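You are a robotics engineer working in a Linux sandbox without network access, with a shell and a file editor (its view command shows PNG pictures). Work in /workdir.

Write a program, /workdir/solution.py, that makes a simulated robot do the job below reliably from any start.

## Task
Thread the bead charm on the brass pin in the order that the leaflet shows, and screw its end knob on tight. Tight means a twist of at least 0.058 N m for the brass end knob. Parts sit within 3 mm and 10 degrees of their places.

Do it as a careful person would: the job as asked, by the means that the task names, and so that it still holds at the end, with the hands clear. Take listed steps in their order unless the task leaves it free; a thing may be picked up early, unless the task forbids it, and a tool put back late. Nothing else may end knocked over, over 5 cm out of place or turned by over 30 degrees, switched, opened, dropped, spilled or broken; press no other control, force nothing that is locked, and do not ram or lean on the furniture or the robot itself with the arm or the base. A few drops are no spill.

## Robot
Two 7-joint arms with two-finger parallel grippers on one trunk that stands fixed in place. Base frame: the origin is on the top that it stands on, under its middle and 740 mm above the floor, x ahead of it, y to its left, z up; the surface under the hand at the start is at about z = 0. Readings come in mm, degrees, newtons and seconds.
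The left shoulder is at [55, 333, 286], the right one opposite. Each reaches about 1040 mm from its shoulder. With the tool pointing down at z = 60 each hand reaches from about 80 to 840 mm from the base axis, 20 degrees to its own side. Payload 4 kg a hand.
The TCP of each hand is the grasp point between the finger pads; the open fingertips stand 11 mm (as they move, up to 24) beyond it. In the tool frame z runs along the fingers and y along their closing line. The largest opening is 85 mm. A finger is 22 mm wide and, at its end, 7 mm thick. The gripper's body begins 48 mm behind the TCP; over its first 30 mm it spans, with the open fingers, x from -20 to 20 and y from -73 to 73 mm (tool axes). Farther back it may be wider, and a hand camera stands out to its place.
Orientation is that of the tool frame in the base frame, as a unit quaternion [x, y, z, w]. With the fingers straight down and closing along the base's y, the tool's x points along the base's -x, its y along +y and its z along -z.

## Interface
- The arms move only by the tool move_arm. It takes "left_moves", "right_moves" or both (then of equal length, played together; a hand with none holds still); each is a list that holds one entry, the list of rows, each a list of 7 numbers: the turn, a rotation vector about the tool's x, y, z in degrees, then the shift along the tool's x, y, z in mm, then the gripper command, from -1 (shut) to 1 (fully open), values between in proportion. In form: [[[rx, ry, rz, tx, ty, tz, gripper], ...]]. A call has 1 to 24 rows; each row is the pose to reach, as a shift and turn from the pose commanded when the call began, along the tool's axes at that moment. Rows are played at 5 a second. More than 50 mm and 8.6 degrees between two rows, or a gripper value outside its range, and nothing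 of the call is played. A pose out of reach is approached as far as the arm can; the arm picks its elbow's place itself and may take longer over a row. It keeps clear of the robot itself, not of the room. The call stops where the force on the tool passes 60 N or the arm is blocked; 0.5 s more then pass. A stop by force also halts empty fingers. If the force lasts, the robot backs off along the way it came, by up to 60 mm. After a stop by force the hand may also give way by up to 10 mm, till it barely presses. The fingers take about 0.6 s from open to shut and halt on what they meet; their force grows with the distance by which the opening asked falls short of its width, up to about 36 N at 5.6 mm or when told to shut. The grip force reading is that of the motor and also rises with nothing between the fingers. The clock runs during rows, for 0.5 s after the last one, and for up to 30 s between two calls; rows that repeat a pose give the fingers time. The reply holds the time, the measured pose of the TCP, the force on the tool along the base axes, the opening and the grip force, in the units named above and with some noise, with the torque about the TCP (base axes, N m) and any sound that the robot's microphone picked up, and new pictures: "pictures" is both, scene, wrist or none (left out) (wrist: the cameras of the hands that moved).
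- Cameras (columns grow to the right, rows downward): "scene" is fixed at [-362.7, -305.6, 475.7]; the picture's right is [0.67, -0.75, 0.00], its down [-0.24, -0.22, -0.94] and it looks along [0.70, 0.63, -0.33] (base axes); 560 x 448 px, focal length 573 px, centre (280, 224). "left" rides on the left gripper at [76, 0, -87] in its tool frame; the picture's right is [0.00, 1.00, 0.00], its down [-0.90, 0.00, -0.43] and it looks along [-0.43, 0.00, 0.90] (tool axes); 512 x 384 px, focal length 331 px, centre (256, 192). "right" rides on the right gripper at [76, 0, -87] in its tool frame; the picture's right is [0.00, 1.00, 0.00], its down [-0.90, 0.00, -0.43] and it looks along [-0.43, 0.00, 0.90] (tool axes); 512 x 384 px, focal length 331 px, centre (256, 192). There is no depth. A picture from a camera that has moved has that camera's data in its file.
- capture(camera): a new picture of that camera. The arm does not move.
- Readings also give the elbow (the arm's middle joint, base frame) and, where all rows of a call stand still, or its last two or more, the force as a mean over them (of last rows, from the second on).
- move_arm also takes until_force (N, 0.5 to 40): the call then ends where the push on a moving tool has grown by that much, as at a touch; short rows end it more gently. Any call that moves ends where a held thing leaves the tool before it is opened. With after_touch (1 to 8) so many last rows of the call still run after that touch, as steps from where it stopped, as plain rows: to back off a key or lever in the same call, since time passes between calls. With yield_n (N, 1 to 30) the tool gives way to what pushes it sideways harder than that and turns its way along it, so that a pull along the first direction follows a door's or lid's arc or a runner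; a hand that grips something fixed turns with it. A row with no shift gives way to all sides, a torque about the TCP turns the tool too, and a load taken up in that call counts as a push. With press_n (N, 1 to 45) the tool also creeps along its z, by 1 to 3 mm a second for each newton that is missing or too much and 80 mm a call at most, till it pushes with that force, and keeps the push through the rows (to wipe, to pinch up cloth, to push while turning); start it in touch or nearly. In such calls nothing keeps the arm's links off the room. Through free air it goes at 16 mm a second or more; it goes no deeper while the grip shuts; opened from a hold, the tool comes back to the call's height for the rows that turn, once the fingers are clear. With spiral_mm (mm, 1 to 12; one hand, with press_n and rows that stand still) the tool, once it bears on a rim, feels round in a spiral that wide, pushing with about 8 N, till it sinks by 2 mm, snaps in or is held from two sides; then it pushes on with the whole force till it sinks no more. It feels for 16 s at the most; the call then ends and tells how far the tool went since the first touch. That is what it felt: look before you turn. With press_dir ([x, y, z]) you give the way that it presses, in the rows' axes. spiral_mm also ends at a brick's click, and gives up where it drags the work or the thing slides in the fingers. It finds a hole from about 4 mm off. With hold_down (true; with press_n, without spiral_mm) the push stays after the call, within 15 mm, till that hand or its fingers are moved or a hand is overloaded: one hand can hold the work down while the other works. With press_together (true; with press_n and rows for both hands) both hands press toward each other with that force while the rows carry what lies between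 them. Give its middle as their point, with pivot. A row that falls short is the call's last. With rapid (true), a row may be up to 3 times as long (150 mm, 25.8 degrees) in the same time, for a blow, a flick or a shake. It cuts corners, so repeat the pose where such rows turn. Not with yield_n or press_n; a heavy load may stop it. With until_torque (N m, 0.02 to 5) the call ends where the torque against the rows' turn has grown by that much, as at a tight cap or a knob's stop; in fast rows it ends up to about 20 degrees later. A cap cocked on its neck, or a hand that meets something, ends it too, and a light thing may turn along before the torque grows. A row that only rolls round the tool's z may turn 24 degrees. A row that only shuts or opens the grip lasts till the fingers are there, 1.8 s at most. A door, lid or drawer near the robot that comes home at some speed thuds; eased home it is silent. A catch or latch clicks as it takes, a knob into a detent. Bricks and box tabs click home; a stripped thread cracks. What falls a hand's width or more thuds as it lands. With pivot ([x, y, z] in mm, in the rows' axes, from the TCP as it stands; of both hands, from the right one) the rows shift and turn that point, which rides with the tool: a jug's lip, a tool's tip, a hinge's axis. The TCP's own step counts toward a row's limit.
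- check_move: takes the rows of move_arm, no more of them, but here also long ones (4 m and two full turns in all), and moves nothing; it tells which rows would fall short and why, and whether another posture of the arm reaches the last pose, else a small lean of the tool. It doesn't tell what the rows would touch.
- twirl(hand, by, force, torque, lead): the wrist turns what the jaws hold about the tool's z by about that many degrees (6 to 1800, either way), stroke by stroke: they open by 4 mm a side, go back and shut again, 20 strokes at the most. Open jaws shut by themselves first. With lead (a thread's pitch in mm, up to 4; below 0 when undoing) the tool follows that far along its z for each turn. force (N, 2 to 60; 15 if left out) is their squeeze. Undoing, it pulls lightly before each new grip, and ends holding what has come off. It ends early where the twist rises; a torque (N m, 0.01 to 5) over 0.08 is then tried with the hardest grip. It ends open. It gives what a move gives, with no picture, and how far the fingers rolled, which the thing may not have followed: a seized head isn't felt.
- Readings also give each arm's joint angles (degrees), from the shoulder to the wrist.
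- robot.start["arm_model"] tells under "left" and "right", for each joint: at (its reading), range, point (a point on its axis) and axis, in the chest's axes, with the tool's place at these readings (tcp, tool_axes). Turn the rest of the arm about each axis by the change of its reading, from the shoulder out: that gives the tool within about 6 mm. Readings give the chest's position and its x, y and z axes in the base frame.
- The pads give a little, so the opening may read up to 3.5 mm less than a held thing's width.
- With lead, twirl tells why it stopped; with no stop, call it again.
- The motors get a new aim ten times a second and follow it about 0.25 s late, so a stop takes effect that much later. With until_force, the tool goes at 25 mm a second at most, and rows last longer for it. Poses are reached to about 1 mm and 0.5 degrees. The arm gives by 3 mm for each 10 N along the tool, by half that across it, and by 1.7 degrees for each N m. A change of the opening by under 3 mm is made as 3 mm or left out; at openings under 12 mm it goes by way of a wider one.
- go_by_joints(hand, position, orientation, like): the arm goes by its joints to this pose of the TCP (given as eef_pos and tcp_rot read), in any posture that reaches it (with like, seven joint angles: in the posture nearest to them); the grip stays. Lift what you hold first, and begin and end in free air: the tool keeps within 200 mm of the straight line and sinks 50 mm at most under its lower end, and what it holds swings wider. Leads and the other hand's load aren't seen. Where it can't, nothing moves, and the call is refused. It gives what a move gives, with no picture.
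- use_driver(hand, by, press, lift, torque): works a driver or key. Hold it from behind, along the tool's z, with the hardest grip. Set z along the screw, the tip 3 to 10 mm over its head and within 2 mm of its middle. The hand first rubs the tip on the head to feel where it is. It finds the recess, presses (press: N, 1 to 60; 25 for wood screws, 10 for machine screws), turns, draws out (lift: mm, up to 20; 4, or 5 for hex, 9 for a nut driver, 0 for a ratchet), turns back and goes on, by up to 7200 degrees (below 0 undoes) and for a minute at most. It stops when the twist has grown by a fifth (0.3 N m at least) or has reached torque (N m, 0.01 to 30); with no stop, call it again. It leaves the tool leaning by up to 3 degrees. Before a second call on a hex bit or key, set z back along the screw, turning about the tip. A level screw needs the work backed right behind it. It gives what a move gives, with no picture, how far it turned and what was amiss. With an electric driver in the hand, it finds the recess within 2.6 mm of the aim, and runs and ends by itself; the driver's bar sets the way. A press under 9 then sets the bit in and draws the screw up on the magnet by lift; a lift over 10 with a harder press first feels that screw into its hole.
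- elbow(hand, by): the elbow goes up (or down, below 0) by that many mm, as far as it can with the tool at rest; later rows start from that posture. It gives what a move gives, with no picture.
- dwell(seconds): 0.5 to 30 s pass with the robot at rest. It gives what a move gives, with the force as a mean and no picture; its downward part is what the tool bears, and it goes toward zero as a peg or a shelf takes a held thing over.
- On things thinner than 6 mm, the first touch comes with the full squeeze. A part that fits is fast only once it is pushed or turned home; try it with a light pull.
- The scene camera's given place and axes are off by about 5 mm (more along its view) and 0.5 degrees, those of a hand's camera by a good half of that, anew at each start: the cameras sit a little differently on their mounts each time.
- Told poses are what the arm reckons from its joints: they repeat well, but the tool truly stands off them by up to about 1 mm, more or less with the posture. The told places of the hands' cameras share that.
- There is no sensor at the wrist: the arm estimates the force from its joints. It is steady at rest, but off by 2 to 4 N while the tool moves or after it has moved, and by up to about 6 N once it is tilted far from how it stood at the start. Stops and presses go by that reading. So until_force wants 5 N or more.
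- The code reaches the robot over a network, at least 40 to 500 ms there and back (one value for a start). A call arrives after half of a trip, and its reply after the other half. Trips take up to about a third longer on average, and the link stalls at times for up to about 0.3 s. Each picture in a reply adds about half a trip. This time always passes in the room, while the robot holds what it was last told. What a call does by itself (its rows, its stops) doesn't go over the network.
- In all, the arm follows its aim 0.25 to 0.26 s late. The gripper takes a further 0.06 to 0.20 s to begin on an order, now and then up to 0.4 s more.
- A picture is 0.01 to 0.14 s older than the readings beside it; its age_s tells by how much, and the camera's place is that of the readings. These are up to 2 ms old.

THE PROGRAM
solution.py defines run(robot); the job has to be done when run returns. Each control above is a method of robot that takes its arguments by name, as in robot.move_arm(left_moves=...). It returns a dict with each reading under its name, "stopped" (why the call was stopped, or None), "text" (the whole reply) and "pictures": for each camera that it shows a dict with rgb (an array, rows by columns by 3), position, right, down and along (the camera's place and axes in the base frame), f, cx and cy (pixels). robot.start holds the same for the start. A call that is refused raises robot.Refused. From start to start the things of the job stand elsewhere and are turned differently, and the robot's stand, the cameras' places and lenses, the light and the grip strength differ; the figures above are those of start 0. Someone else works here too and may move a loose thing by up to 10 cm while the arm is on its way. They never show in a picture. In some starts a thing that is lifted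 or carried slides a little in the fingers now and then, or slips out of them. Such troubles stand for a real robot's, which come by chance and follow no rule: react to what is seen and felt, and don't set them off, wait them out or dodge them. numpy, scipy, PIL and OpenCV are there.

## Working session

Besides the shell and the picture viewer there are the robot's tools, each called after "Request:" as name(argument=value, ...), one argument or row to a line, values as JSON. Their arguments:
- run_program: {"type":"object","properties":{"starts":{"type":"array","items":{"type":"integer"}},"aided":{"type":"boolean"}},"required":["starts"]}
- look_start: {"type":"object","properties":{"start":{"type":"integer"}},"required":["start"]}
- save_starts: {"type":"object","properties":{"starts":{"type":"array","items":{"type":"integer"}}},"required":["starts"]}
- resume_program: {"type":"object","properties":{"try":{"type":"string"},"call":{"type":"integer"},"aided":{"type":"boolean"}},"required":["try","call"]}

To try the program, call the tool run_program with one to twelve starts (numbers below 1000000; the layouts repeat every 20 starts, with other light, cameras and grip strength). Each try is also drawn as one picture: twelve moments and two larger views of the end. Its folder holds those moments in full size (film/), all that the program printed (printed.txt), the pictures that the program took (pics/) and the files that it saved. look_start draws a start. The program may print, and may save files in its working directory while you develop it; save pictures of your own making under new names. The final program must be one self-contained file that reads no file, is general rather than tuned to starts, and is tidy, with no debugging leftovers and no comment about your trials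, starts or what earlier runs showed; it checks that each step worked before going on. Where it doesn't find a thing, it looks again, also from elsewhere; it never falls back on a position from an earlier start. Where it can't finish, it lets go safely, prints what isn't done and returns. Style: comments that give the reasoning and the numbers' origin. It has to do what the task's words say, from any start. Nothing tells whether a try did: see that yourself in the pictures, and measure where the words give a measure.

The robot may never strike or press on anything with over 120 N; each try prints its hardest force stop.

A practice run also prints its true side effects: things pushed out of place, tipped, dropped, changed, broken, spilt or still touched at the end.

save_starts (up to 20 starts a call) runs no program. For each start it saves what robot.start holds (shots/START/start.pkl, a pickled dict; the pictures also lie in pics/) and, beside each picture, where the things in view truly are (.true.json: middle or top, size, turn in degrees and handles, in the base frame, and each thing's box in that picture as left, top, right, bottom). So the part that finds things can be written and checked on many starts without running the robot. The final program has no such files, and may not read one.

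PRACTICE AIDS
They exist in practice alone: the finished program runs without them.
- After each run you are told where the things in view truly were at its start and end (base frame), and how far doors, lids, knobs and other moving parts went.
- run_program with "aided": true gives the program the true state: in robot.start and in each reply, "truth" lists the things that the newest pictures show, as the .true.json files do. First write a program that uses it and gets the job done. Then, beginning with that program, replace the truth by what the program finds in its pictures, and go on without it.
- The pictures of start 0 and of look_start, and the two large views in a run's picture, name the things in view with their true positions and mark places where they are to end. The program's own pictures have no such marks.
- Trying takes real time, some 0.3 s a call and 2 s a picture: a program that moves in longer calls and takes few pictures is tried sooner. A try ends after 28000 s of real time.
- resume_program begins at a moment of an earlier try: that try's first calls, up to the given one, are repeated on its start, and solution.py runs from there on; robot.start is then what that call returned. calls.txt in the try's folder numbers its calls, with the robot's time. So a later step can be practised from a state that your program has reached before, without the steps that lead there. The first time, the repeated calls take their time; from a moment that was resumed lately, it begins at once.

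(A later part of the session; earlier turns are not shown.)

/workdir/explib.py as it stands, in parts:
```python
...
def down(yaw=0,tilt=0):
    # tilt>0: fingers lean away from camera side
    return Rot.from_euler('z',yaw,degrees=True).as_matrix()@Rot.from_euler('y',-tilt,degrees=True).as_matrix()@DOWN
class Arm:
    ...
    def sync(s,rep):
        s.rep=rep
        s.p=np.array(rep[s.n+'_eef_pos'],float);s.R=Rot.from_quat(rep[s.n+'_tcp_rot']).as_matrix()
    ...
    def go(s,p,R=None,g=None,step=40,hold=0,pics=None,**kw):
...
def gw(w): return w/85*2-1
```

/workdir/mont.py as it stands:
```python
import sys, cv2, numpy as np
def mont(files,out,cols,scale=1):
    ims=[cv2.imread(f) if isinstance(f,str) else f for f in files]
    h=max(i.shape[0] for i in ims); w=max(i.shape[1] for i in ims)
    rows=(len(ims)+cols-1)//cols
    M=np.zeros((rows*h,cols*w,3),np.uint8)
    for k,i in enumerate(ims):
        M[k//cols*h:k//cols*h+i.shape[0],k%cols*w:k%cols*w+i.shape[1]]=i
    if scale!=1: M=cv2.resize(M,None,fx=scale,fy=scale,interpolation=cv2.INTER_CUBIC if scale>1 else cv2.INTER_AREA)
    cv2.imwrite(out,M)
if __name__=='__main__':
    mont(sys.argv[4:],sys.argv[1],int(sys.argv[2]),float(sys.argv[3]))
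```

View /workdir/v/a.png

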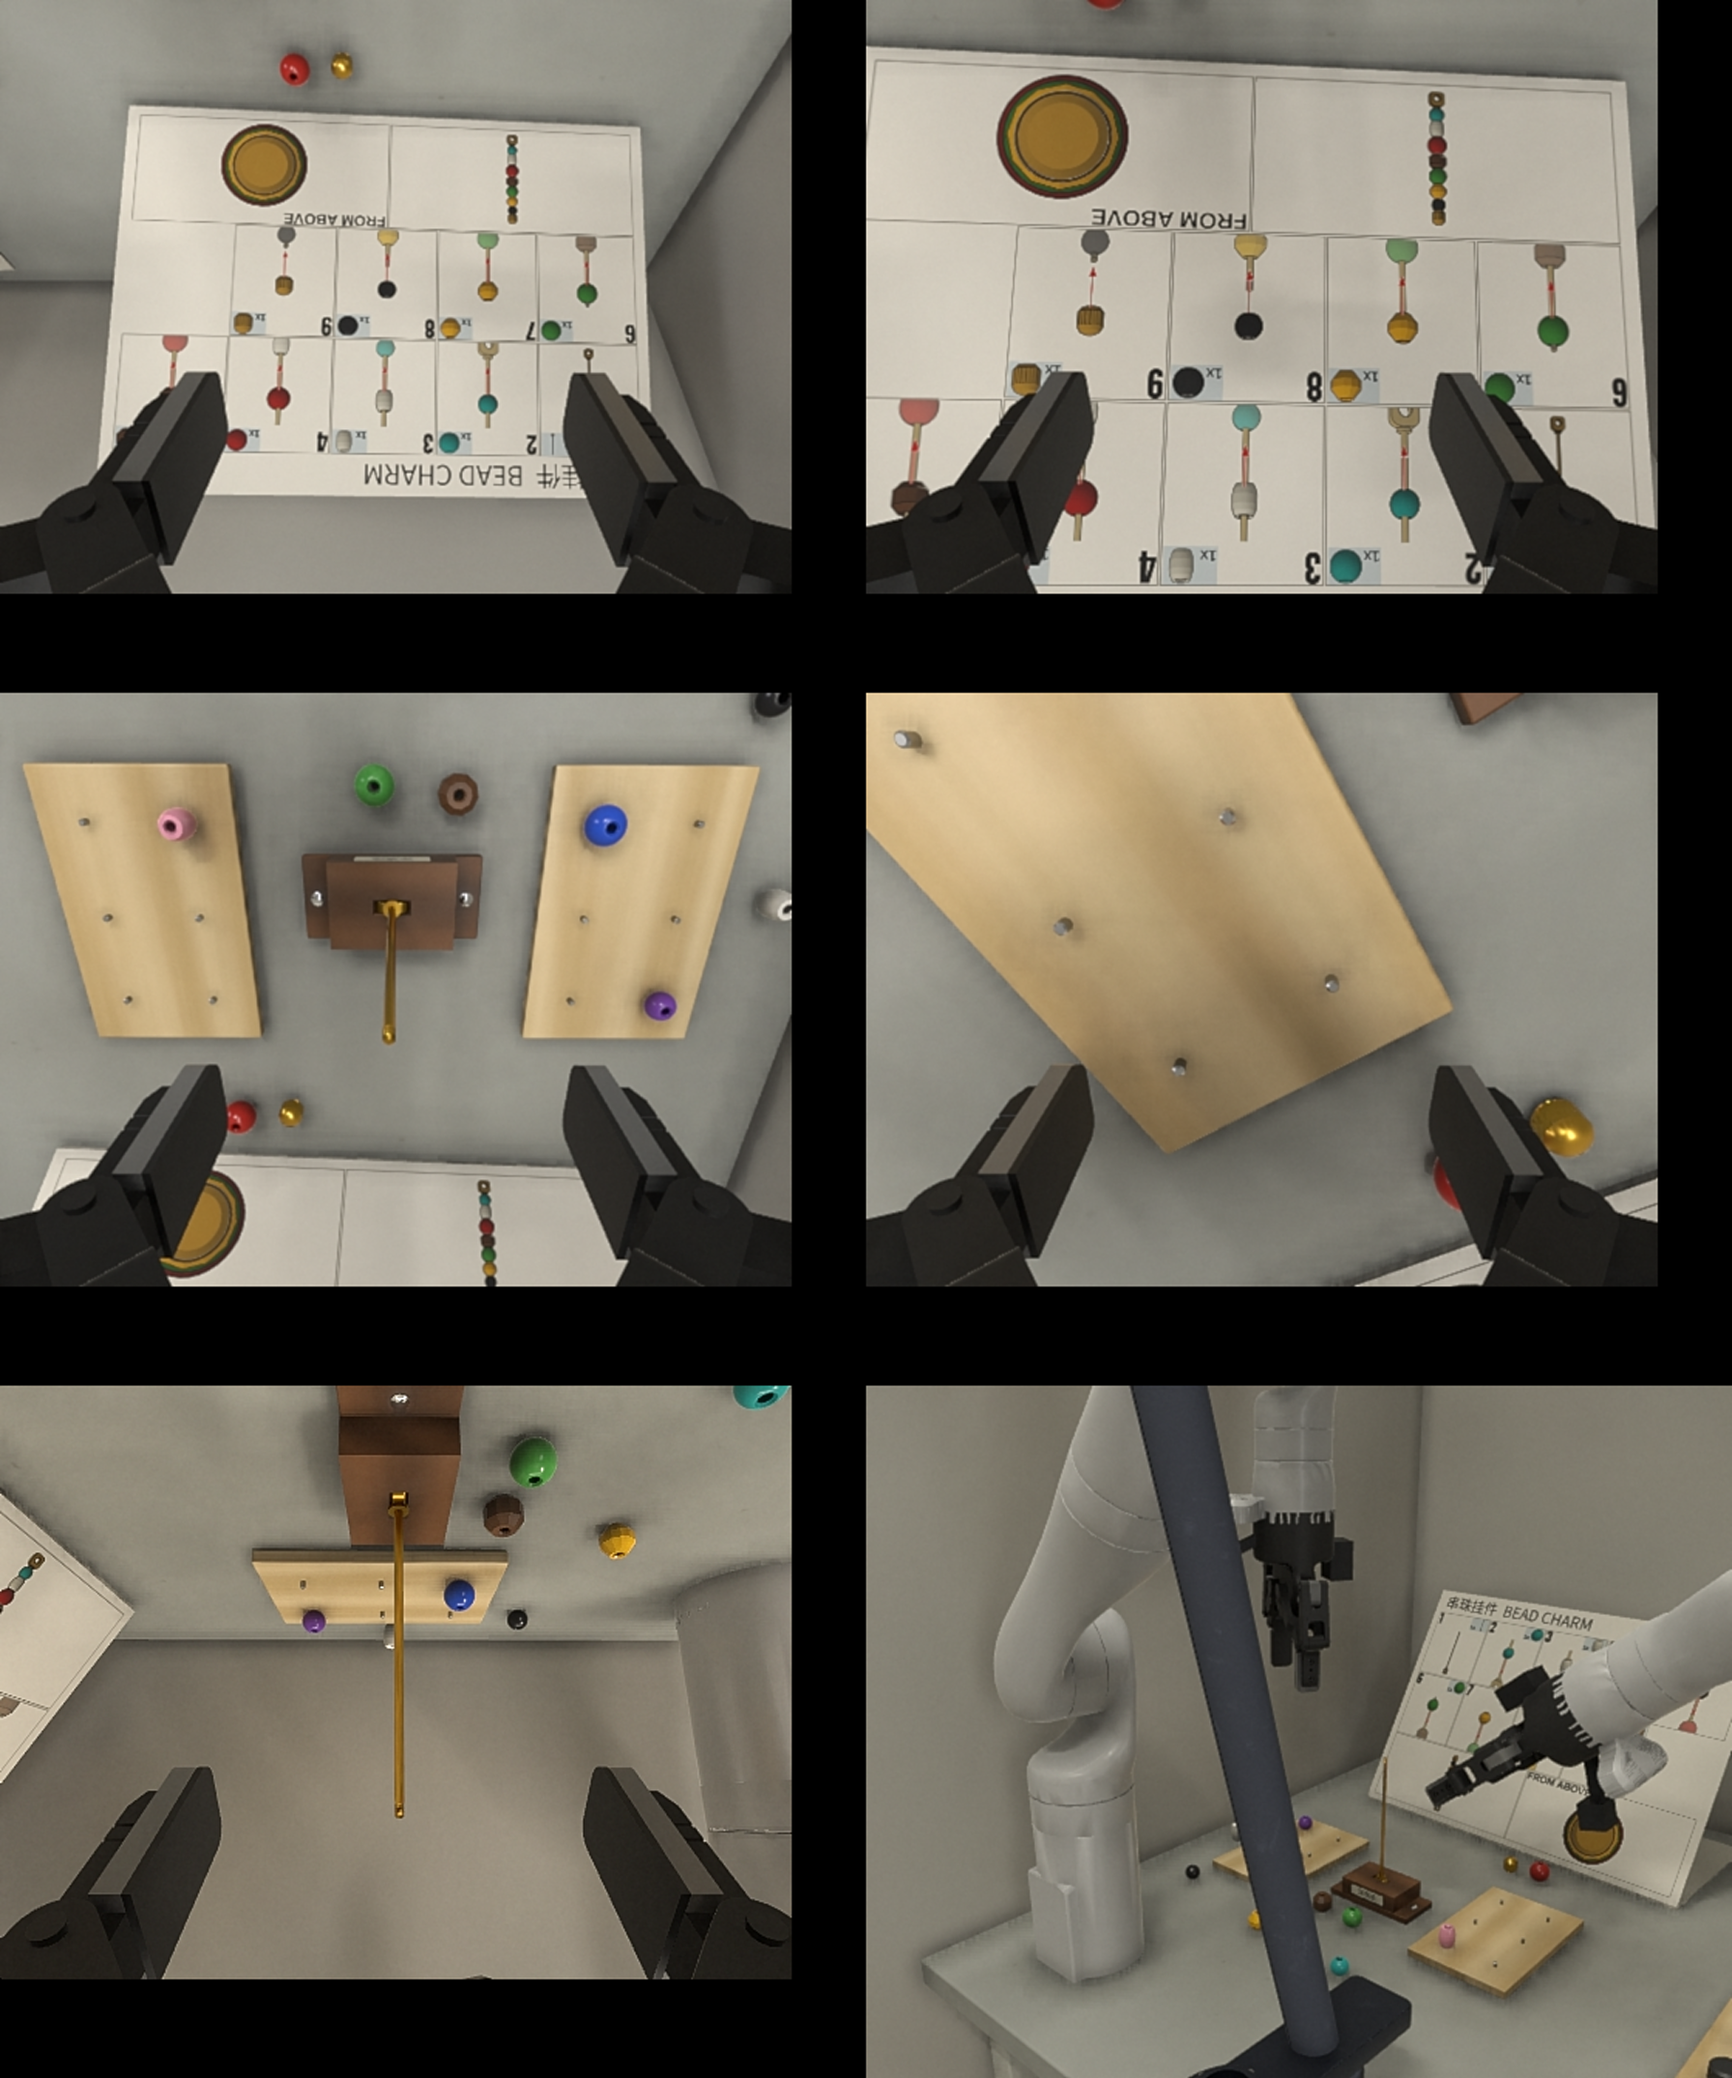

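```bash
cd /workdir; cat > truth.py <<'E'
import json,pickle,numpy as np
def truth(i):
    T={}
    for c in ['scene','left','right']:
        for t in json.load(open(f'shots/{i}/pics/000_{c}.true.json'))['things']:
            T[(t['name'],tuple(t['centre']))]=t
    return list(T.values())
E
python3 - <<'E'
from truth import *
need=['turquoise','china','agate','walnut','jade','amber','obsidian','knob']
names=set()
for i in range(20):
    T=truth(i); s=pickle.load(open(f'shots/{i}/start.pkl','rb'))
    pin=[t for t in T if 'pin' in t['name'].split()][0]['centre']
    out=[]
    for n in need:
        t=[t for t in T if n in t['name']]
        if not t: out.append(n[:3]+':?');continue
        t=t[0];c=np.array(t['centre']);rl=np.hypot(c[0]-60,c[1]-330);rr=np.hypot(c[0]-60,c[1]+330);dp=np.hypot(*(c[:2]-pin[:2]))
        f=''
        if rl<260:f+=f' L{rl:.0f}/R{rr:.0f}'
        if dp<75:f+=f' P{dp:.0f}'
        if t['foot_top_z'][0]>0:f+=f" z{t['foot_top_z'][0]:.0f}"
        if t['tilt']:f+=f" t{t['tilt']}"
        out.append(f'{n[:3]}:{c[0]:.0f},{c[1]:.0f}{f}')
    names|={t['name'] for t in T}
    print(i,pin[:2],' | '.join(out), np.round(s['arm_model']['left']['point'][0]))
print(names)
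E
```

```text
0 [320.0, 183.0] tur:187,131 L236/R478 | chi:322,401 | aga:473,78 | wal:264,217 L233/R584 P66 | jad:260,174 L254/R542 P61 | amb:193,242 L159/R587 | obs:220,369 L165/R717 | kno:472,113 [  60.  330. -128.]
1 [320.0, 233.0] tur:278,126 z11 | chi:315,451 | aga:476,147 | wal:333,405 z10 t5 | jad:414,184 | amb:230,234 L195/R589 | obs:300,297 L242/R671 P67 | kno:433,113 [  60.  330. -128.]
2 [320.0, 233.0] tur:276,244 L232/R613 P45 | chi:450,200 | aga:194,55 | wal:404,212 | jad:314,371 L257/R746 z11 | amb:345,346 | obs:287,169 P72 | kno:434,376 [  60.  330. -128.]
3 [320.0, 233.0] tur:326,62 z11 | chi:375,341 z11 | aga:202,104 | wal:258,436 L225/R791 | jad:465,162 | amb:365,239 P45 | obs:467,325 | kno:195,200 L187/R547 [  60.  330. -128.]
4 [270.0, 183.0] tur:222,-30 | chi:397,195 | aga:266,414 L222/R772 | wal:335,205 P69 | jad:295,243 L251/R619 P65 t142 | amb:292,123 P64 | obs:407,349 | kno:237,-71 [  60.  330. -128.]
5 [320.0, 383.0] tur:212,161 L227/R514 | chi:395,599 | aga:272,437 L237/R796 P72 | wal:206,256 L164/R604 | jad:229,622 | amb:194,336 L134/R679 | obs:436,253 z11 | kno:324,427 P44 z8 [  60.  330. -128.]
6 [270.0, 283.0] tur:186,305 L128/R647 | chi:242,354 L184/R708 | aga:175,431 L153/R770 | wal:323,497 | jad:342,233 | amb:401,113 | obs:305,244 L260/R624 P52 | kno:429,292 [  60.  330. -128.]
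7 [320.0, 183.0] tur:339,-23 t180 | chi:444,178 | aga:186,264 L142/R607 | wal:227,319 L167/R670 | jad:222,72 | amb:466,69 | obs:368,218 P59 | kno:194,-24 [  60.  330. -128.]
8 [320.0, 283.0] tur:409,267 | chi:268,483 L258/R839 z11 | aga:437,130 | wal:471,313 | jad:461,260 | amb:230,103 | obs:207,368 L152/R713 | kno:456,389 [  60.  330. -128.]
9 [320.0, 183.0] tur:332,113 P71 | chi:441,188 | aga:357,397 | wal:458,50 | jad:216,121 | amb:449,253 | obs:378,123 | kno:402,211 [  60.  330. -128.]
10 [320.0, 183.0] tur:213,135 L248/R490 | chi:297,249 L250/R626 P70 | aga:429,114 | wal:420,239 | jad:382,413 | amb:327,-54 | obs:470,124 | kno:358,165 P42 [  60.  330. -128.]
11 [320.0, 183.0] tur:296,-28 | chi:371,428 t180 | aga:405,225 | wal:477,231 | jad:195,322 L135/R666 | amb:433,159 | obs:308,327 L248/R702 | kno:219,-53 [  60.  330. -128.]
12 [320.0, 183.0] tur:374,143 P67 | chi:447,61 | aga:461,319 | wal:370,-31 | jad:258,135 | amb:224,-18 | obs:476,220 | kno:237,221 L208/R579 [  60.  330. -128.]
13 [320.0, 233.0] tur:210,184 L209/R535 | chi:461,82 | aga:461,262 | wal:243,258 L197/R616 | jad:399,372 z11 t1 | amb:296,5 | obs:386,176 | kno:458,143 [  60.  330. -128.]
14 [320.0, 183.0] tur:185,64 | chi:271,422 L230/R781 | aga:438,54 | wal:458,298 | jad:160,346 L101/R683 t142 | amb:358,-69 | obs:360,215 P51 | kno:270,24 z11 [  60.  330. -128.]
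15 [320.0, 183.0] tur:258,148 P71 | chi:184,301 L127/R643 | aga:222,312 L163/R662 | wal:206,23 | jad:458,304 | amb:214,93 | obs:303,70 | kno:449,258 [  60.  330. -128.]
16 [270.0, 233.0] tur:348,240 | chi:431,172 | aga:429,116 | wal:198,397 L153/R740 z11 | jad:140,126 L219/R463 | amb:318,-19 t180 | obs:392,408 | kno:158,27 [  60.  330. -128.]
17 [320.0, 383.0] tur:215,251 L174/R601 | chi:458,390 | aga:410,341 | wal:225,549 | jad:344,620 | amb:406,419 | obs:363,323 P74 | kno:261,440 L229/R796 [  60.  330. -128.]
18 [320.0, 183.0] tur:185,273 L137/R616 | chi:224,376 L170/R725 t180 | aga:225,27 | wal:443,157 | jad:242,150 L256/R513 | amb:227,-20 | obs:345,404 | kno:179,146 L219/R491 [  60.  330. -128.]
19 [320.0, 183.0] tur:426,109 | chi:467,200 | aga:324,-12 z11 | wal:220,281 L167/R632 | jad:209,113 | amb:263,144 P69 | obs:200,361 L143/R705 | kno:374,219 P65 [  60.  330. -128.]
{'large amethyst bead', 'spooler parts board', 'leaflet', 'large quartz bead', 'large obsidian bead', 'bobbin spindle', 'brass end knob', 'crank handle', 'bead board', 'large china bead', 'axle thumb nut', 'large agate bead', 'large walnut bead', 'bare white bobbin', 'brass bead pin', 'drive wheel', 'large jade bead', 'large glass bead', 'large amber bead', 'large turquoise bead'}
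```

```bash
cd /workdir; cat >> explib.py <<'E'
def fk(model,chest,q):
    R=np.eye(3);t=np.zeros(3);pts=[];axs=[]
    for p,a,at,v in zip(model['point'],model['axis'],model['at'],q):
        p=R@np.array(p)+t;a=R@np.array(a);pts.append(p+chest);axs.append(a)
        S=Rot.from_rotvec(a/np.linalg.norm(a)*np.radians(v-at)).as_matrix()
        R=S@R;t=S@(t-p)+p
    return R@np.array(model['tcp'])+t+chest,R@np.array(model['tool_axes']).T,np.array(pts),np.array(axs)
def ik(model,chest,p,R,q0,n=60):
    q=np.array(q0,float)
    for i in range(n):
        P,RR,pts,axs=fk(model,chest,q)
        e=np.r_[(np.array(p)-P)/300,Rot.from_matrix(R@RR.T).as_rotvec()]
        J=np.r_[np.cross(axs,P-pts).T/300,axs.T]
        dq=np.degrees(J.T@np.linalg.solve(J@J.T+1e-3*np.eye(6),e));q+=dq/max(1,np.abs(dq).max()/15)
        if np.abs(e).max()<1e-4:break
    return (q+180)%360-180
E
python3 - <<'E'
from explib import *
import pickle
np.set_printoptions(precision=2,suppress=True)
for i in (0,5,9):
  s=pickle.load(open(f'shots/{i}/start.pkl','rb'))
  for h in('left','right'):
    m=s['arm_model'][h];c=np.array(s['chest position'])
    P,R,pts,axs=fk(m,c,np.zeros(7));print(h,P,R.ravel(),'\n',np.c_[pts,axs] if i==0 else '')
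s=pickle.load(open(f'shots/0/start.pkl','rb'));m=s['arm_model']['left']
print(fk(m,c,[-96.9, -73.1, -92.0, 106.9, -74.3, 83.1, -125.2])[0],[386.4, 45.7, 49.4])
print(fk(m,c,[-88.7, -33.0, -86.1, 120.2, -36.4, 66.7, -38.5])[0],[319.2, 184.5, 199.7])
E
```

```text
left [  60.15  328.48 1330.51] [-1. -0. -0. -0. -1.  0. -0.  0.  1.] 
 [[  60.    329.9   157.5     0.      0.     -1.  ]
 [  60.05  335.27  285.8    -0.      1.      0.  ]
 [  60.08  341.67  496.23    0.      0.      1.  ]
 [  60.05  335.29  706.65   -0.      1.     -0.  ]
 [  60.12  328.87  915.07    0.      0.      1.  ]
 [  60.06  328.7  1021.01   -0.      1.     -0.  ]
 [  60.08  328.55 1188.51   -0.      0.      1.  ]]
right [  59.88 -328.65 1330.39] [-1. -0. -0.  0. -1. -0. -0. -0.  1.] 
 [[  60.   -330.1   157.5     0.      0.      1.  ]
 [  60.   -335.5   285.8    -0.      1.      0.  ]
 [  59.98 -341.91  496.18    0.      0.     -1.  ]
 [  60.   -335.44  706.56   -0.      1.      0.  ]
 [  59.94 -329.07  914.97    0.     -0.     -1.  ]
 [  59.98 -328.94 1020.89    0.      1.     -0.  ]
 [  59.91 -328.72 1188.29    0.      0.     -1.  ]]
left [  60.11  328.75 1330.63] [-1. -0.  0.  0. -1.  0.  0.  0.  1.] 
 
right [  60.01 -328.61 1330.56] [-1. -0. -0.  0. -1. -0. -0. -0.  1.] 
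 
left [  60.1   328.74 1330.21] [-1.  0.  0. -0. -1.  0.  0.  0.  1.] 
 
right [  60.   -328.63 1330.25] [-1. -0. -0.  0. -1.  0. -0.  0.  1.] 
 
[386.09  45.29  49.65] [386.4, 45.7, 49.4]
[319.17 184.97 199.58] [319.2, 184.5, 199.7]
```

```bash
cd /workdir; cat >> explib.py <<'E'
def jump(robot,A,p,R,q0):
    m=robot.start['arm_model'][A.n];c=np.array(robot.start['chest position'])
    q=ik(m,c,p,R,q0)
    r=robot.go_by_joints(hand=A.n,position=list(map(float,p)),orientation=Rot.from_matrix(R).as_quat().tolist(),like=q.tolist())
    A.sync(r);print('jump',A.n,r['clock'],np.round(q),r[A.n+'_joint angles'],r[A.n+'_eef_pos'],r['stopped']);return r
def lookR(yaw,pitch,roll180=True):
    # camera on top, tool z azimuth yaw, pitch below the horizon
    z=np.array([np.cos(np.radians(yaw))*np.cos(np.radians(pitch)),np.sin(np.radians(yaw))*np.cos(np.radians(pitch)),-np.sin(np.radians(pitch))])
    y=np.cross(z,[0,0,1]);y/=np.linalg.norm(y);x=np.cross(y,z)
    if not roll180:x,y=-x,-y
    return np.c_[x,y,z]
E
cat explib.py > solution.py; cat >> solution.py <<'E'
def run(robot):
    L=Arm(robot,'left');Rr=Arm(robot,'right')
    Rr.go([330,-250,380],down(0))
    jump(robot,Rr,[320,-100,300],lookR(90,10),[0,30,0,110,0,0,0])
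    jump(robot,L,[332,113,300],down(90),[30,10,0,100,0,70,0])
    robot.capture(camera='right')
    L.go([332,113,300],down(90),g=gw(36),pics='both')
    Rr.go([320,-100,200],lookR(90,10))
    L.go([332,113,120],down(90),pics='wrist')
    L.go([332,113,60],down(90),pics='wrist');robot.capture(camera='right')
    L.go([332,113,26],down(90),pics='wrist')
    L.go([332,113,26],down(90),g=-1,hold=3,pics='both')
    L.go([332,113,210],down(90),pics='wrist')
    L.go([320,183,210],down(90))
    L.go([320,183,198],down(90),pics='wrist')
    Rr.go([320,100,150],lookR(90,0),pics='wrist')
    L.go([320,183,190],down(90),pics='wrist');robot.capture(camera='right')
    r=L.go([320,183,175],down(90),step=2,until_force=5,pics='wrist');robot.capture(camera='right');print(r['text'])
    if r['stopped']:
        r=robot.move_arm(left_moves=[[[0,0,0,0,0,0,-1]]*3],press_n=6,spiral_mm=3,pictures='wrist');print(r['text']);L.sync(r);robot.capture(camera='right')
    r=L.go([L.p[0],L.p[1],145],down(90),step=4,until_force=6,pics='wrist');robot.capture(camera='right')
    r=L.go(L.p,g=gw(36),hold=3,pics='both');print(r['text'])
    L.go([320,183,250],pics='both')
E
```

```text
(no output)
```

Request:
run_program(
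  starts=[9],
)

```text
start 9: the program ran to its end; ended at 55 s after 23 calls; force stops 0; side effects: none; picture: runs/003_start9/film.png
truly, at the start (base frame, mm): large turquoise bead middle [332.0, 113.0, 8.0], turned -179.0 degrees; large china bead middle [441.0, 188.0, 10.0], turned -75.0 degrees; large agate bead middle [357.0, 397.0, 11.0], turned 110.0 degrees; large walnut bead middle [458.0, 50.0, 9.0], turned -8.0 degrees; large jade bead middle [216.0, 121.0, 10.0], turned -112.0 degrees; large amber bead middle [449.0, 253.0, 9.0], turned -10.0 degrees; large obsidian bead middle [378.0, 123.0, 7.0], turned 63.0 degrees; brass end knob middle [402.0, 211.0, 8.0], turned -99.0 degrees; brass bead pin middle [320.0, 183.0, 86.0], turned -90.0 degrees; large glass bead middle [278.0, 292.0, 21.0], turned -90.0 degrees; bead board middle [330.0, 318.0, 8.0], turned -90.0 degrees; large amethyst bead middle [382.0, 344.0, 19.0], turned -90.0 degrees; large quartz bead middle [278.0, 74.0, 21.0], turned -90.0 degrees; bead board middle [330.0, 48.0, 8.0], turned -90.0 degrees; leaflet middle [591.0, 167.0, 133.0], turned -90.0 degrees; bobbin spindle middle [315.0, -186.0, 47.0], turned -90.0 degrees
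truly, at the end (base frame, mm): large turquoise bead middle [319.0, 183.0, 37.0], turned 155.0 degrees; large china bead middle [441.0, 188.0, 10.0], turned -75.0 degrees; large agate bead middle [357.0, 397.0, 11.0], turned 110.0 degrees; large jade bead middle [216.0, 121.0, 10.0], turned -112.0 degrees; large amber bead middle [449.0, 253.0, 9.0], turned -10.0 degrees; large obsidian bead middle [378.0, 123.0, 7.0], turned 63.0 degrees; brass end knob middle [402.0, 211.0, 8.0], turned -99.0 degrees; brass bead pin middle [320.0, 183.0, 86.0], turned -90.0 degrees; large quartz bead middle [278.0, 74.0, 21.0], turned -90.0 degrees; bead board middle [330.0, 48.0, 8.0], turned -90.0 degrees; large glass bead middle [278.0, 292.0, 21.0], turned -90.0 degrees; bead board middle [330.0, 318.0, 8.0], turned -90.0 degrees; leaflet middle [591.0, 167.0, 133.0], turned -90.0 degrees; large amethyst bead middle [382.0, 344.0, 19.0], turned -90.0 degrees; bobbin spindle middle [315.0, -186.0, 47.0], turned -90.0 degrees; spooler parts board middle [355.0, -232.0, 12.0], turned -90.0 degrees
.0, 0.002] F [0.3, 0.1, -0.8] T [0.2, 0.12, 0.24] w 17.6 19.9 J [20.6, 8.5, -10.0, 122.0, 2.2, 49.7, 58.3] stop None
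left t 47.2 cmd [320. 183. 175.] at [320.6, 183.4, 174.5] [-0.706, 0.708, 0.0, 0.002] F [-0.6, -1.3, -1.5] T [0.27, -0.07, -0.11] w 17.6 19.6 J [20.7, 10.1, -9.9, 123.6, 2.7, 46.4, 57.8] stop None
clock: 47.2
left_eef_pos: [320.6, 183.4, 174.5]
left_tcp_rot: [-0.706, 0.708, 0.0, 0.002]
left_wrist_force: [-0.6, -1.3, -1.5]
left_torque: [0.27, -0.07, -0.11]
left_width: 17.6
left_finger_force: 19.6
left_joint angles: [20.7, 10.1, -9.9, 123.6, 2.7, 46.4, 57.8]
left_elbow: [130.2, 308.9, 699.9]
right_eef_pos: [319.1, 98.7, 150.4]
right_tcp_rot: [0.499, 0.501, 0.499, -0.501]
right_wrist_force: [-1.3, 0.9, 3.9]
right_torque: [-0.66, 0.18, -0.14]
right_width: 85.1
right_finger_force: 0.0
right_joint angles: [-16.7, 91.0, -53.7, 130.2, 63.9, -38.8, 45.3]
right_elbow: [461.0, -459.0, 283.1]
left joints allow a turn about the tool's z of: [200.0, -320.0]
chest position: [-0.1, 0.0, 285.6]
chest axes: [[1.0, 0.0, 0.0], [0.0, 1.0, 0.0], [0.0, 0.0, 1.0]]
left t 50.1 cmd [320. 183. 145.] at [321.1, 183.6, 145.3] [-0.706, 0.708, -0.001, 0.002] F [0.5, 0.2, 0.5] T [0.06, 0.33, -0.01] w 17.6 19.8 J [21.1, 13.7, -9.7, 126.4, 3.9, 40.0, 56.6] stop None
left t 52.6 cmd [320. 183. 145.] at [321.1, 183.6, 145.5] [-0.706, 0.708, -0.001, 0.002] F [0.6, 0.3, 0.4] T [0.06, 0.35, -0.03] w 35.6 0.1 J [21.1, 13.7, -9.7, 126.4, 3.9, 40.0, 56.6] stop None
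clock: 52.6
left_eef_pos: [321.1, 183.6, 145.5]
left_tcp_rot: [-0.706, 0.708, -0.001, 0.002]
left_wrist_force: [0.6, 0.3, 0.4]
left_mean force: [0.57, 0.2, 0.45]
left_torque: [0.06, 0.35, -0.03]
left_width: 35.6
left_finger_force: 0.1
left_joint angles: [21.1, 13.7, -9.7, 126.4, 3.9, 40.0, 56.6]
left_elbow: [153.9, 300.0, 695.0]
right_eef_pos: [319.0, 98.8, 150.4]
right_tcp_rot: [0.499, 0.501, 0.499, -0.501]
right_wrist_force: [-1.3, 1.0, 3.8]
right_mean force: [-1.37, 0.87, 3.85]
right_torque: [-0.64, 0.17, -0.14]
right_width: 85.1
right_finger_force: 0.1
right_joint angles: [-16.7, 91.0, -53.7, 130.2, 63.9, -38.8, 45.3]
right_elbow: [461.0, -459.0, 283.1]
left joints allow a turn about the tool's z of: [200.0, -330.0]
chest position: [-0.1, 0.0, 285.6]
chest axes: [[1.0, 0.0, 0.0], [0.0, 1.0, 0.0], [0.0, 0.0, 1.0]]
heard: thud
left t 54.4 cmd [320. 183. 250.] at [320.0, 183.7, 249.8] [-0.706, 0.708, -0.002, 0.003] F [0.4, 0.2, -1.9] T [0.07, 0.25, -0.23] w 35.6 0.0 J [19.3, 2.9, -10.5, 115.0, 0.9, 61.9, 59.9] stop None
```

```bash
cd /workdir; P=runs/003_start9/pics; ls $P | grep png | tr '\n' ' '; grep -E "^(jump|left t|right t)" runs/003_start9/printed.txt | cut -c1-230|head -14; python3 mont.py v/a.png 4 0.9 $(ls $P/*.png | grep -v 000_ | grep -v scene)
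```

```text
000_left.png 000_right.png 000_scene.png 006_right.png 007_left.png 007_scene.png 009_left.png 010_left.png 012_right.png 013_left.png 014_left.png 014_scene.png 015_left.png 017_left.png 018_right.png 020_left.png 021_right.png 022_left.png 023_right.png 024_left.png 026_right.png 027_left.png 027_scene.png 028_left.png 028_scene.png right t 3.2 cmd [ 330. -250.  380.] at [330.0, -249.5, 379.7] [0.001, 1.0, 0.0, 0.0] F [-0.8, 0.8, 0.7] T [-0.18, -0.12, 0.1] w 85.1 0.0 J [29.0, -4.8, 11.4, 97.6, 1.0, 87.0, 162.2] stop None
jump right 14.5 [ -59.   95. -110.  137.   55.   30.   22.] [-58.8, 46.6, -62.7, 137.1, 116.5, -45.3, -29.6] [320.1, -99.2, 299.9] None
jump left 25.3 [ 30.   7.  -9. 101.   1.  73.  50.] [27.1, 7.2, -12.7, 100.4, 1.5, 72.7, 49.6] [331.8, 112.8, 300.1] None
left t 27.2 cmd [332. 113. 300.] at [331.8, 112.9, 300.3] [-0.706, 0.708, 0.0, -0.001] F [1.0, 0.8, -0.6] T [0.09, 0.6, 0.01] w 35.6 0.0 J [27.1, 7.1, -12.7, 100.4, 1.5, 72.7, 49.9] stop None
right t 29.6 cmd [ 320. -100.  200.] at [319.7, -100.8, 200.3] [0.541, 0.542, 0.455, -0.454] F [-3.0, 1.1, 3.1] T [-0.49, -0.03, -0.6] w 85.1 0.1 J [-52.8, 65.9, -52.3, 138.4, 116.3, -33.3, -10.9] stop None
left t 31.4 cmd [332. 113. 120.] at [332.5, 112.9, 119.6] [-0.707, 0.708, 0.001, 0.002] F [1.1, 0.8, -1.1] T [0.01, 0.47, 0.09] w 35.6 0.1 J [31.5, 22.1, -9.0, 120.1, 5.8, 38.2, 45.7] stop None
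left t 32.7 cmd [332. 113.  60.] at [332.4, 113.1, 59.7] [-0.707, 0.708, 0.0, 0.001] F [-0.1, 1.4, -0.9] T [-0.03, 0.36, -0.08] w 35.6 0.0 J [33.2, 30.1, -7.1, 123.7, 8.4, 26.6, 43.2] stop None
left t 34.2 cmd [332. 113.  26.] at [333.0, 112.5, 25.3] [-0.707, 0.708, 0.0, 0.002] F [2.3, 0.5, -2.5] T [0.04, 0.44, -0.04] w 35.6 0.1 J [34.4, 35.3, -5.5, 124.8, 9.8, 20.2, 42.0] stop None
left t 36.1 cmd [332. 113.  26.] at [333.0, 113.2, 26.0] [-0.707, 0.708, 0.0, 0.002] F [2.8, -0.2, -1.7] T [0.19, 0.48, -0.09] w 17.6 20.1 J [34.4, 35.2, -5.5, 125.0, 9.8, 20.1, 42.0] stop None
left t 38.2 cmd [332. 113. 210.] at [331.8, 113.4, 210.7] [-0.706, 0.708, -0.002, 0.002] F [0.2, 0.0, -0.2] T [0.21, 0.06, -0.22] w 17.6 19.7 J [28.2, 12.5, -12.4, 112.0, 3.5, 55.6, 47.8] stop None
left t 39.5 cmd [320. 183. 210.] at [320.5, 183.5, 209.7] [-0.706, 0.708, -0.002, 0.002] F [0.9, -0.1, -0.8] T [-0.07, 0.23, -0.1] w 17.6 20.1 J [20.3, 6.3, -9.9, 119.9, 1.6, 53.7, 59.0] stop None
left t 40.5 cmd [320. 183. 198.] at [320.5, 182.9, 197.9] [-0.706, 0.708, 0.0, 0.002] F [-0.1, 0.1, 0.0] T [0.07, 0.13, -0.08] w 17.6 20.0 J [20.5, 7.6, -9.9, 121.0, 2.0, 51.4, 58.5] stop None
right t 43.1 cmd [320. 100. 150.] at [318.9, 99.3, 150.0] [-0.499, -0.501, -0.499, 0.501] F [-1.4, 0.8, 3.9] T [-0.64, 0.18, -0.15] w 85.1 0.0 J [-16.7, 91.1, -53.7, 130.1, 63.9, -38.8, 45.3] stop None
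left t 44.2 cmd [320. 183. 190.] at [320.6, 183.0, 189.3] [-0.706, 0.708, 0.0, 0.002] F [0.3, 0.1, -0.8] T [0.2, 0.12, 0.24] w 17.6 19.9 J [20.6, 8.5, -10.0, 122.0, 2.2, 49.7, 58.3] stop None
```

View /workdir/v/a.png

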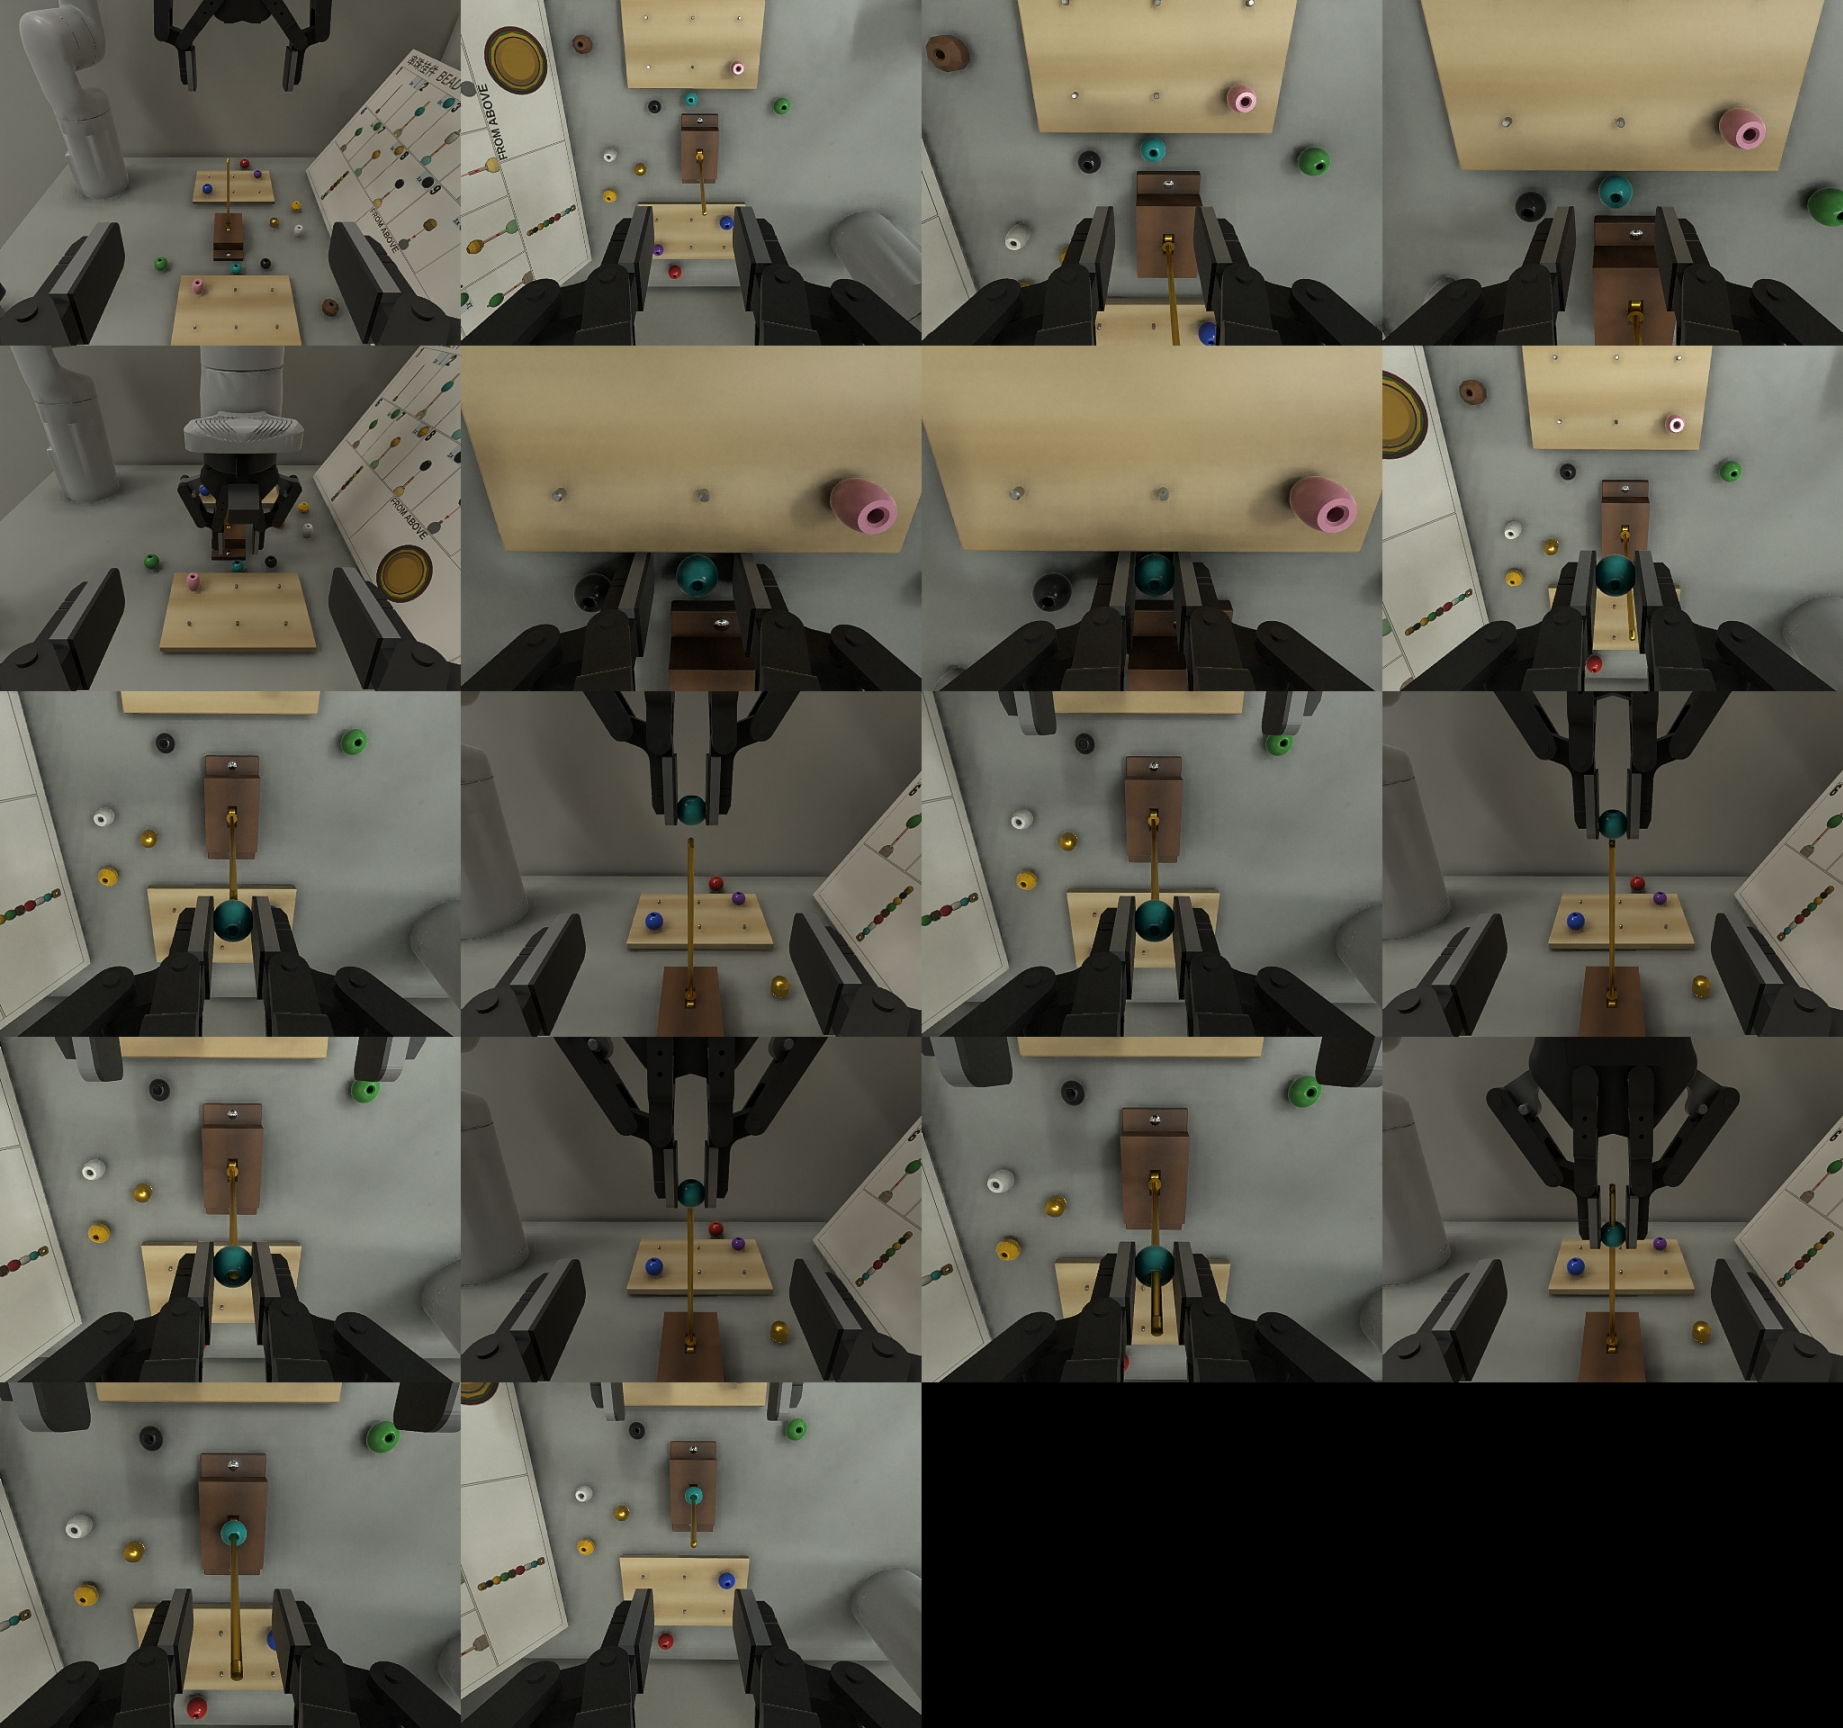

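```bash
cd /workdir; cat >> mont.py <<'E'
def crop(f,x,y,r=40,s=6):
    im=cv2.imread(f) if isinstance(f,str) else f
    im=cv2.copyMakeBorder(im,r,r,r,r,cv2.BORDER_CONSTANT)
    x=int(round(x));y=int(round(y))
    return cv2.resize(im[y:y+2*r,x:x+2*r],None,fx=s,fy=s,interpolation=cv2.INTER_CUBIC)
def bright(im,g=0.6): return (255*(im/255.)**g).astype(np.uint8)
E
python3 - <<'E'
from mont import *
P='runs/003_start9/pics/'
mont([bright(c) for c in [crop(P+'018_right.png',256,148,36),crop(P+'017_left.png',258,252,36),crop(P+'022_left.png',258,255,36),crop(P+'024_left.png',258,295,36),crop(P+'026_right.png',256,190,36),crop(P+'013_left.png',147,272,36),crop(P+'013_left.png',447,177,36),crop(P+'026_right.png',354,327,36)]],'v/a.png',4)
E
```

```text
(no output)
```

View /workdir/v/a.png

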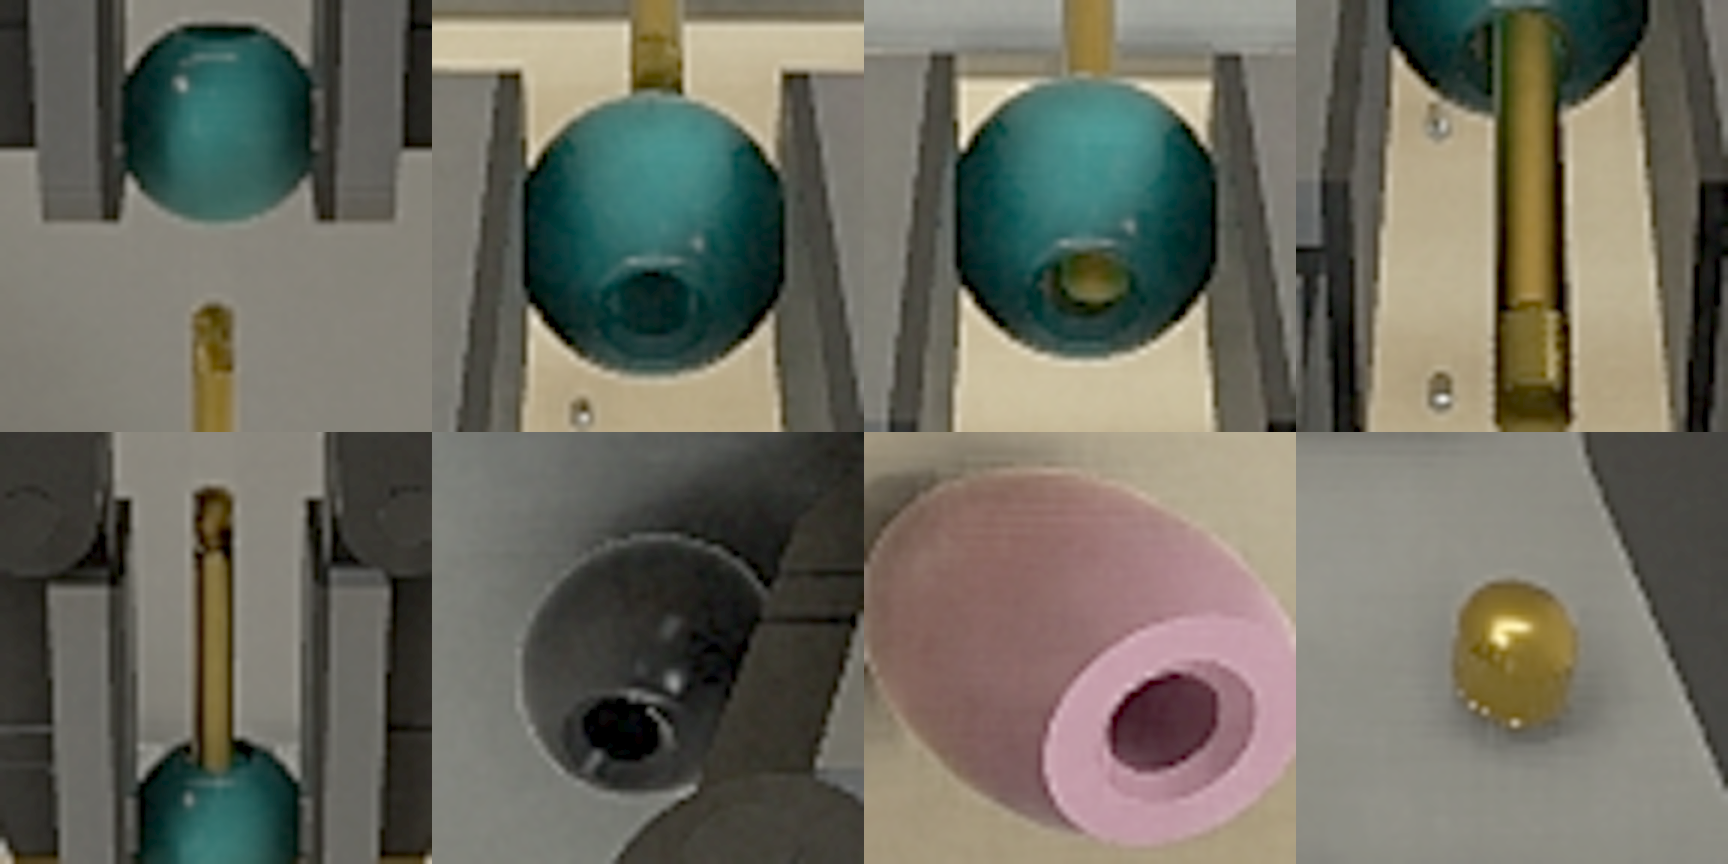

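```bash
cd /workdir; cat explib.py > solution.py; cat >> solution.py <<'E'
def run(robot):
    L=Arm(robot,'left');Rr=Arm(robot,'right')
    Rr.go([330,-250,380],down(0))
    jump(robot,Rr,[320,-100,300],lookR(90,10),[0,30,0,110,0,0,0])
    jump(robot,L,[332,113,300],down(90),[30,10,0,100,0,70,0])
    L.go([332,113,300],down(90),g=gw(36))
    items=[(332,113,8),(441,188,10),(357,397,11),(458,50,9),(216,121,10),(449,253,9),(378,123,7),(402,211,8)]
    for k,(x,y,z) in enumerate(items):
        Rr.go([320,-60,220],lookR(90,0))
        L.go([x,y,230],down(90),g=gw(36))
        L.go([x,y,90],pics='wrist')
        L.go([x,y,26],step=20)
        L.go([x,y,26],g=-1,hold=3)
        L.go([x,y,205])
        L.go([320,183,205])
        Rr.go([320,100,170],lookR(90,0))
        L.go([320,183,197],pics='wrist');robot.capture(camera='right')
        if k==7:break
        r=L.go([320,183,175],down(90),step=2,until_force=5)
        if r['stopped']:
            robot.capture(camera='right')
            r=robot.move_arm(left_moves=[[[0,0,0,0,0,0,-1]]*3],press_n=6,spiral_mm=3,pictures='wrist');print(r['text']);L.sync(r);robot.capture(camera='right')
        r=L.go([L.p[0],L.p[1],[122,122,122,128,145,160,172][k]],down(90),step=4,until_force=6);robot.capture(camera='right')
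        r=L.go(L.p,g=gw(36),hold=3);print(k,r.get('heard'))
        L.go([320,183,230])
    r=L.go([320,183,175],down(90),step=1,until_force=5,pics='wrist');robot.capture(camera='right');print(r['text'])
    for i in range(3):
        r=robot.twirl(hand='left',by=720,force=20,torque=0.07,lead=0.7);print(r['text']);robot.capture(camera='right')
E
```

```text
(no output)
```

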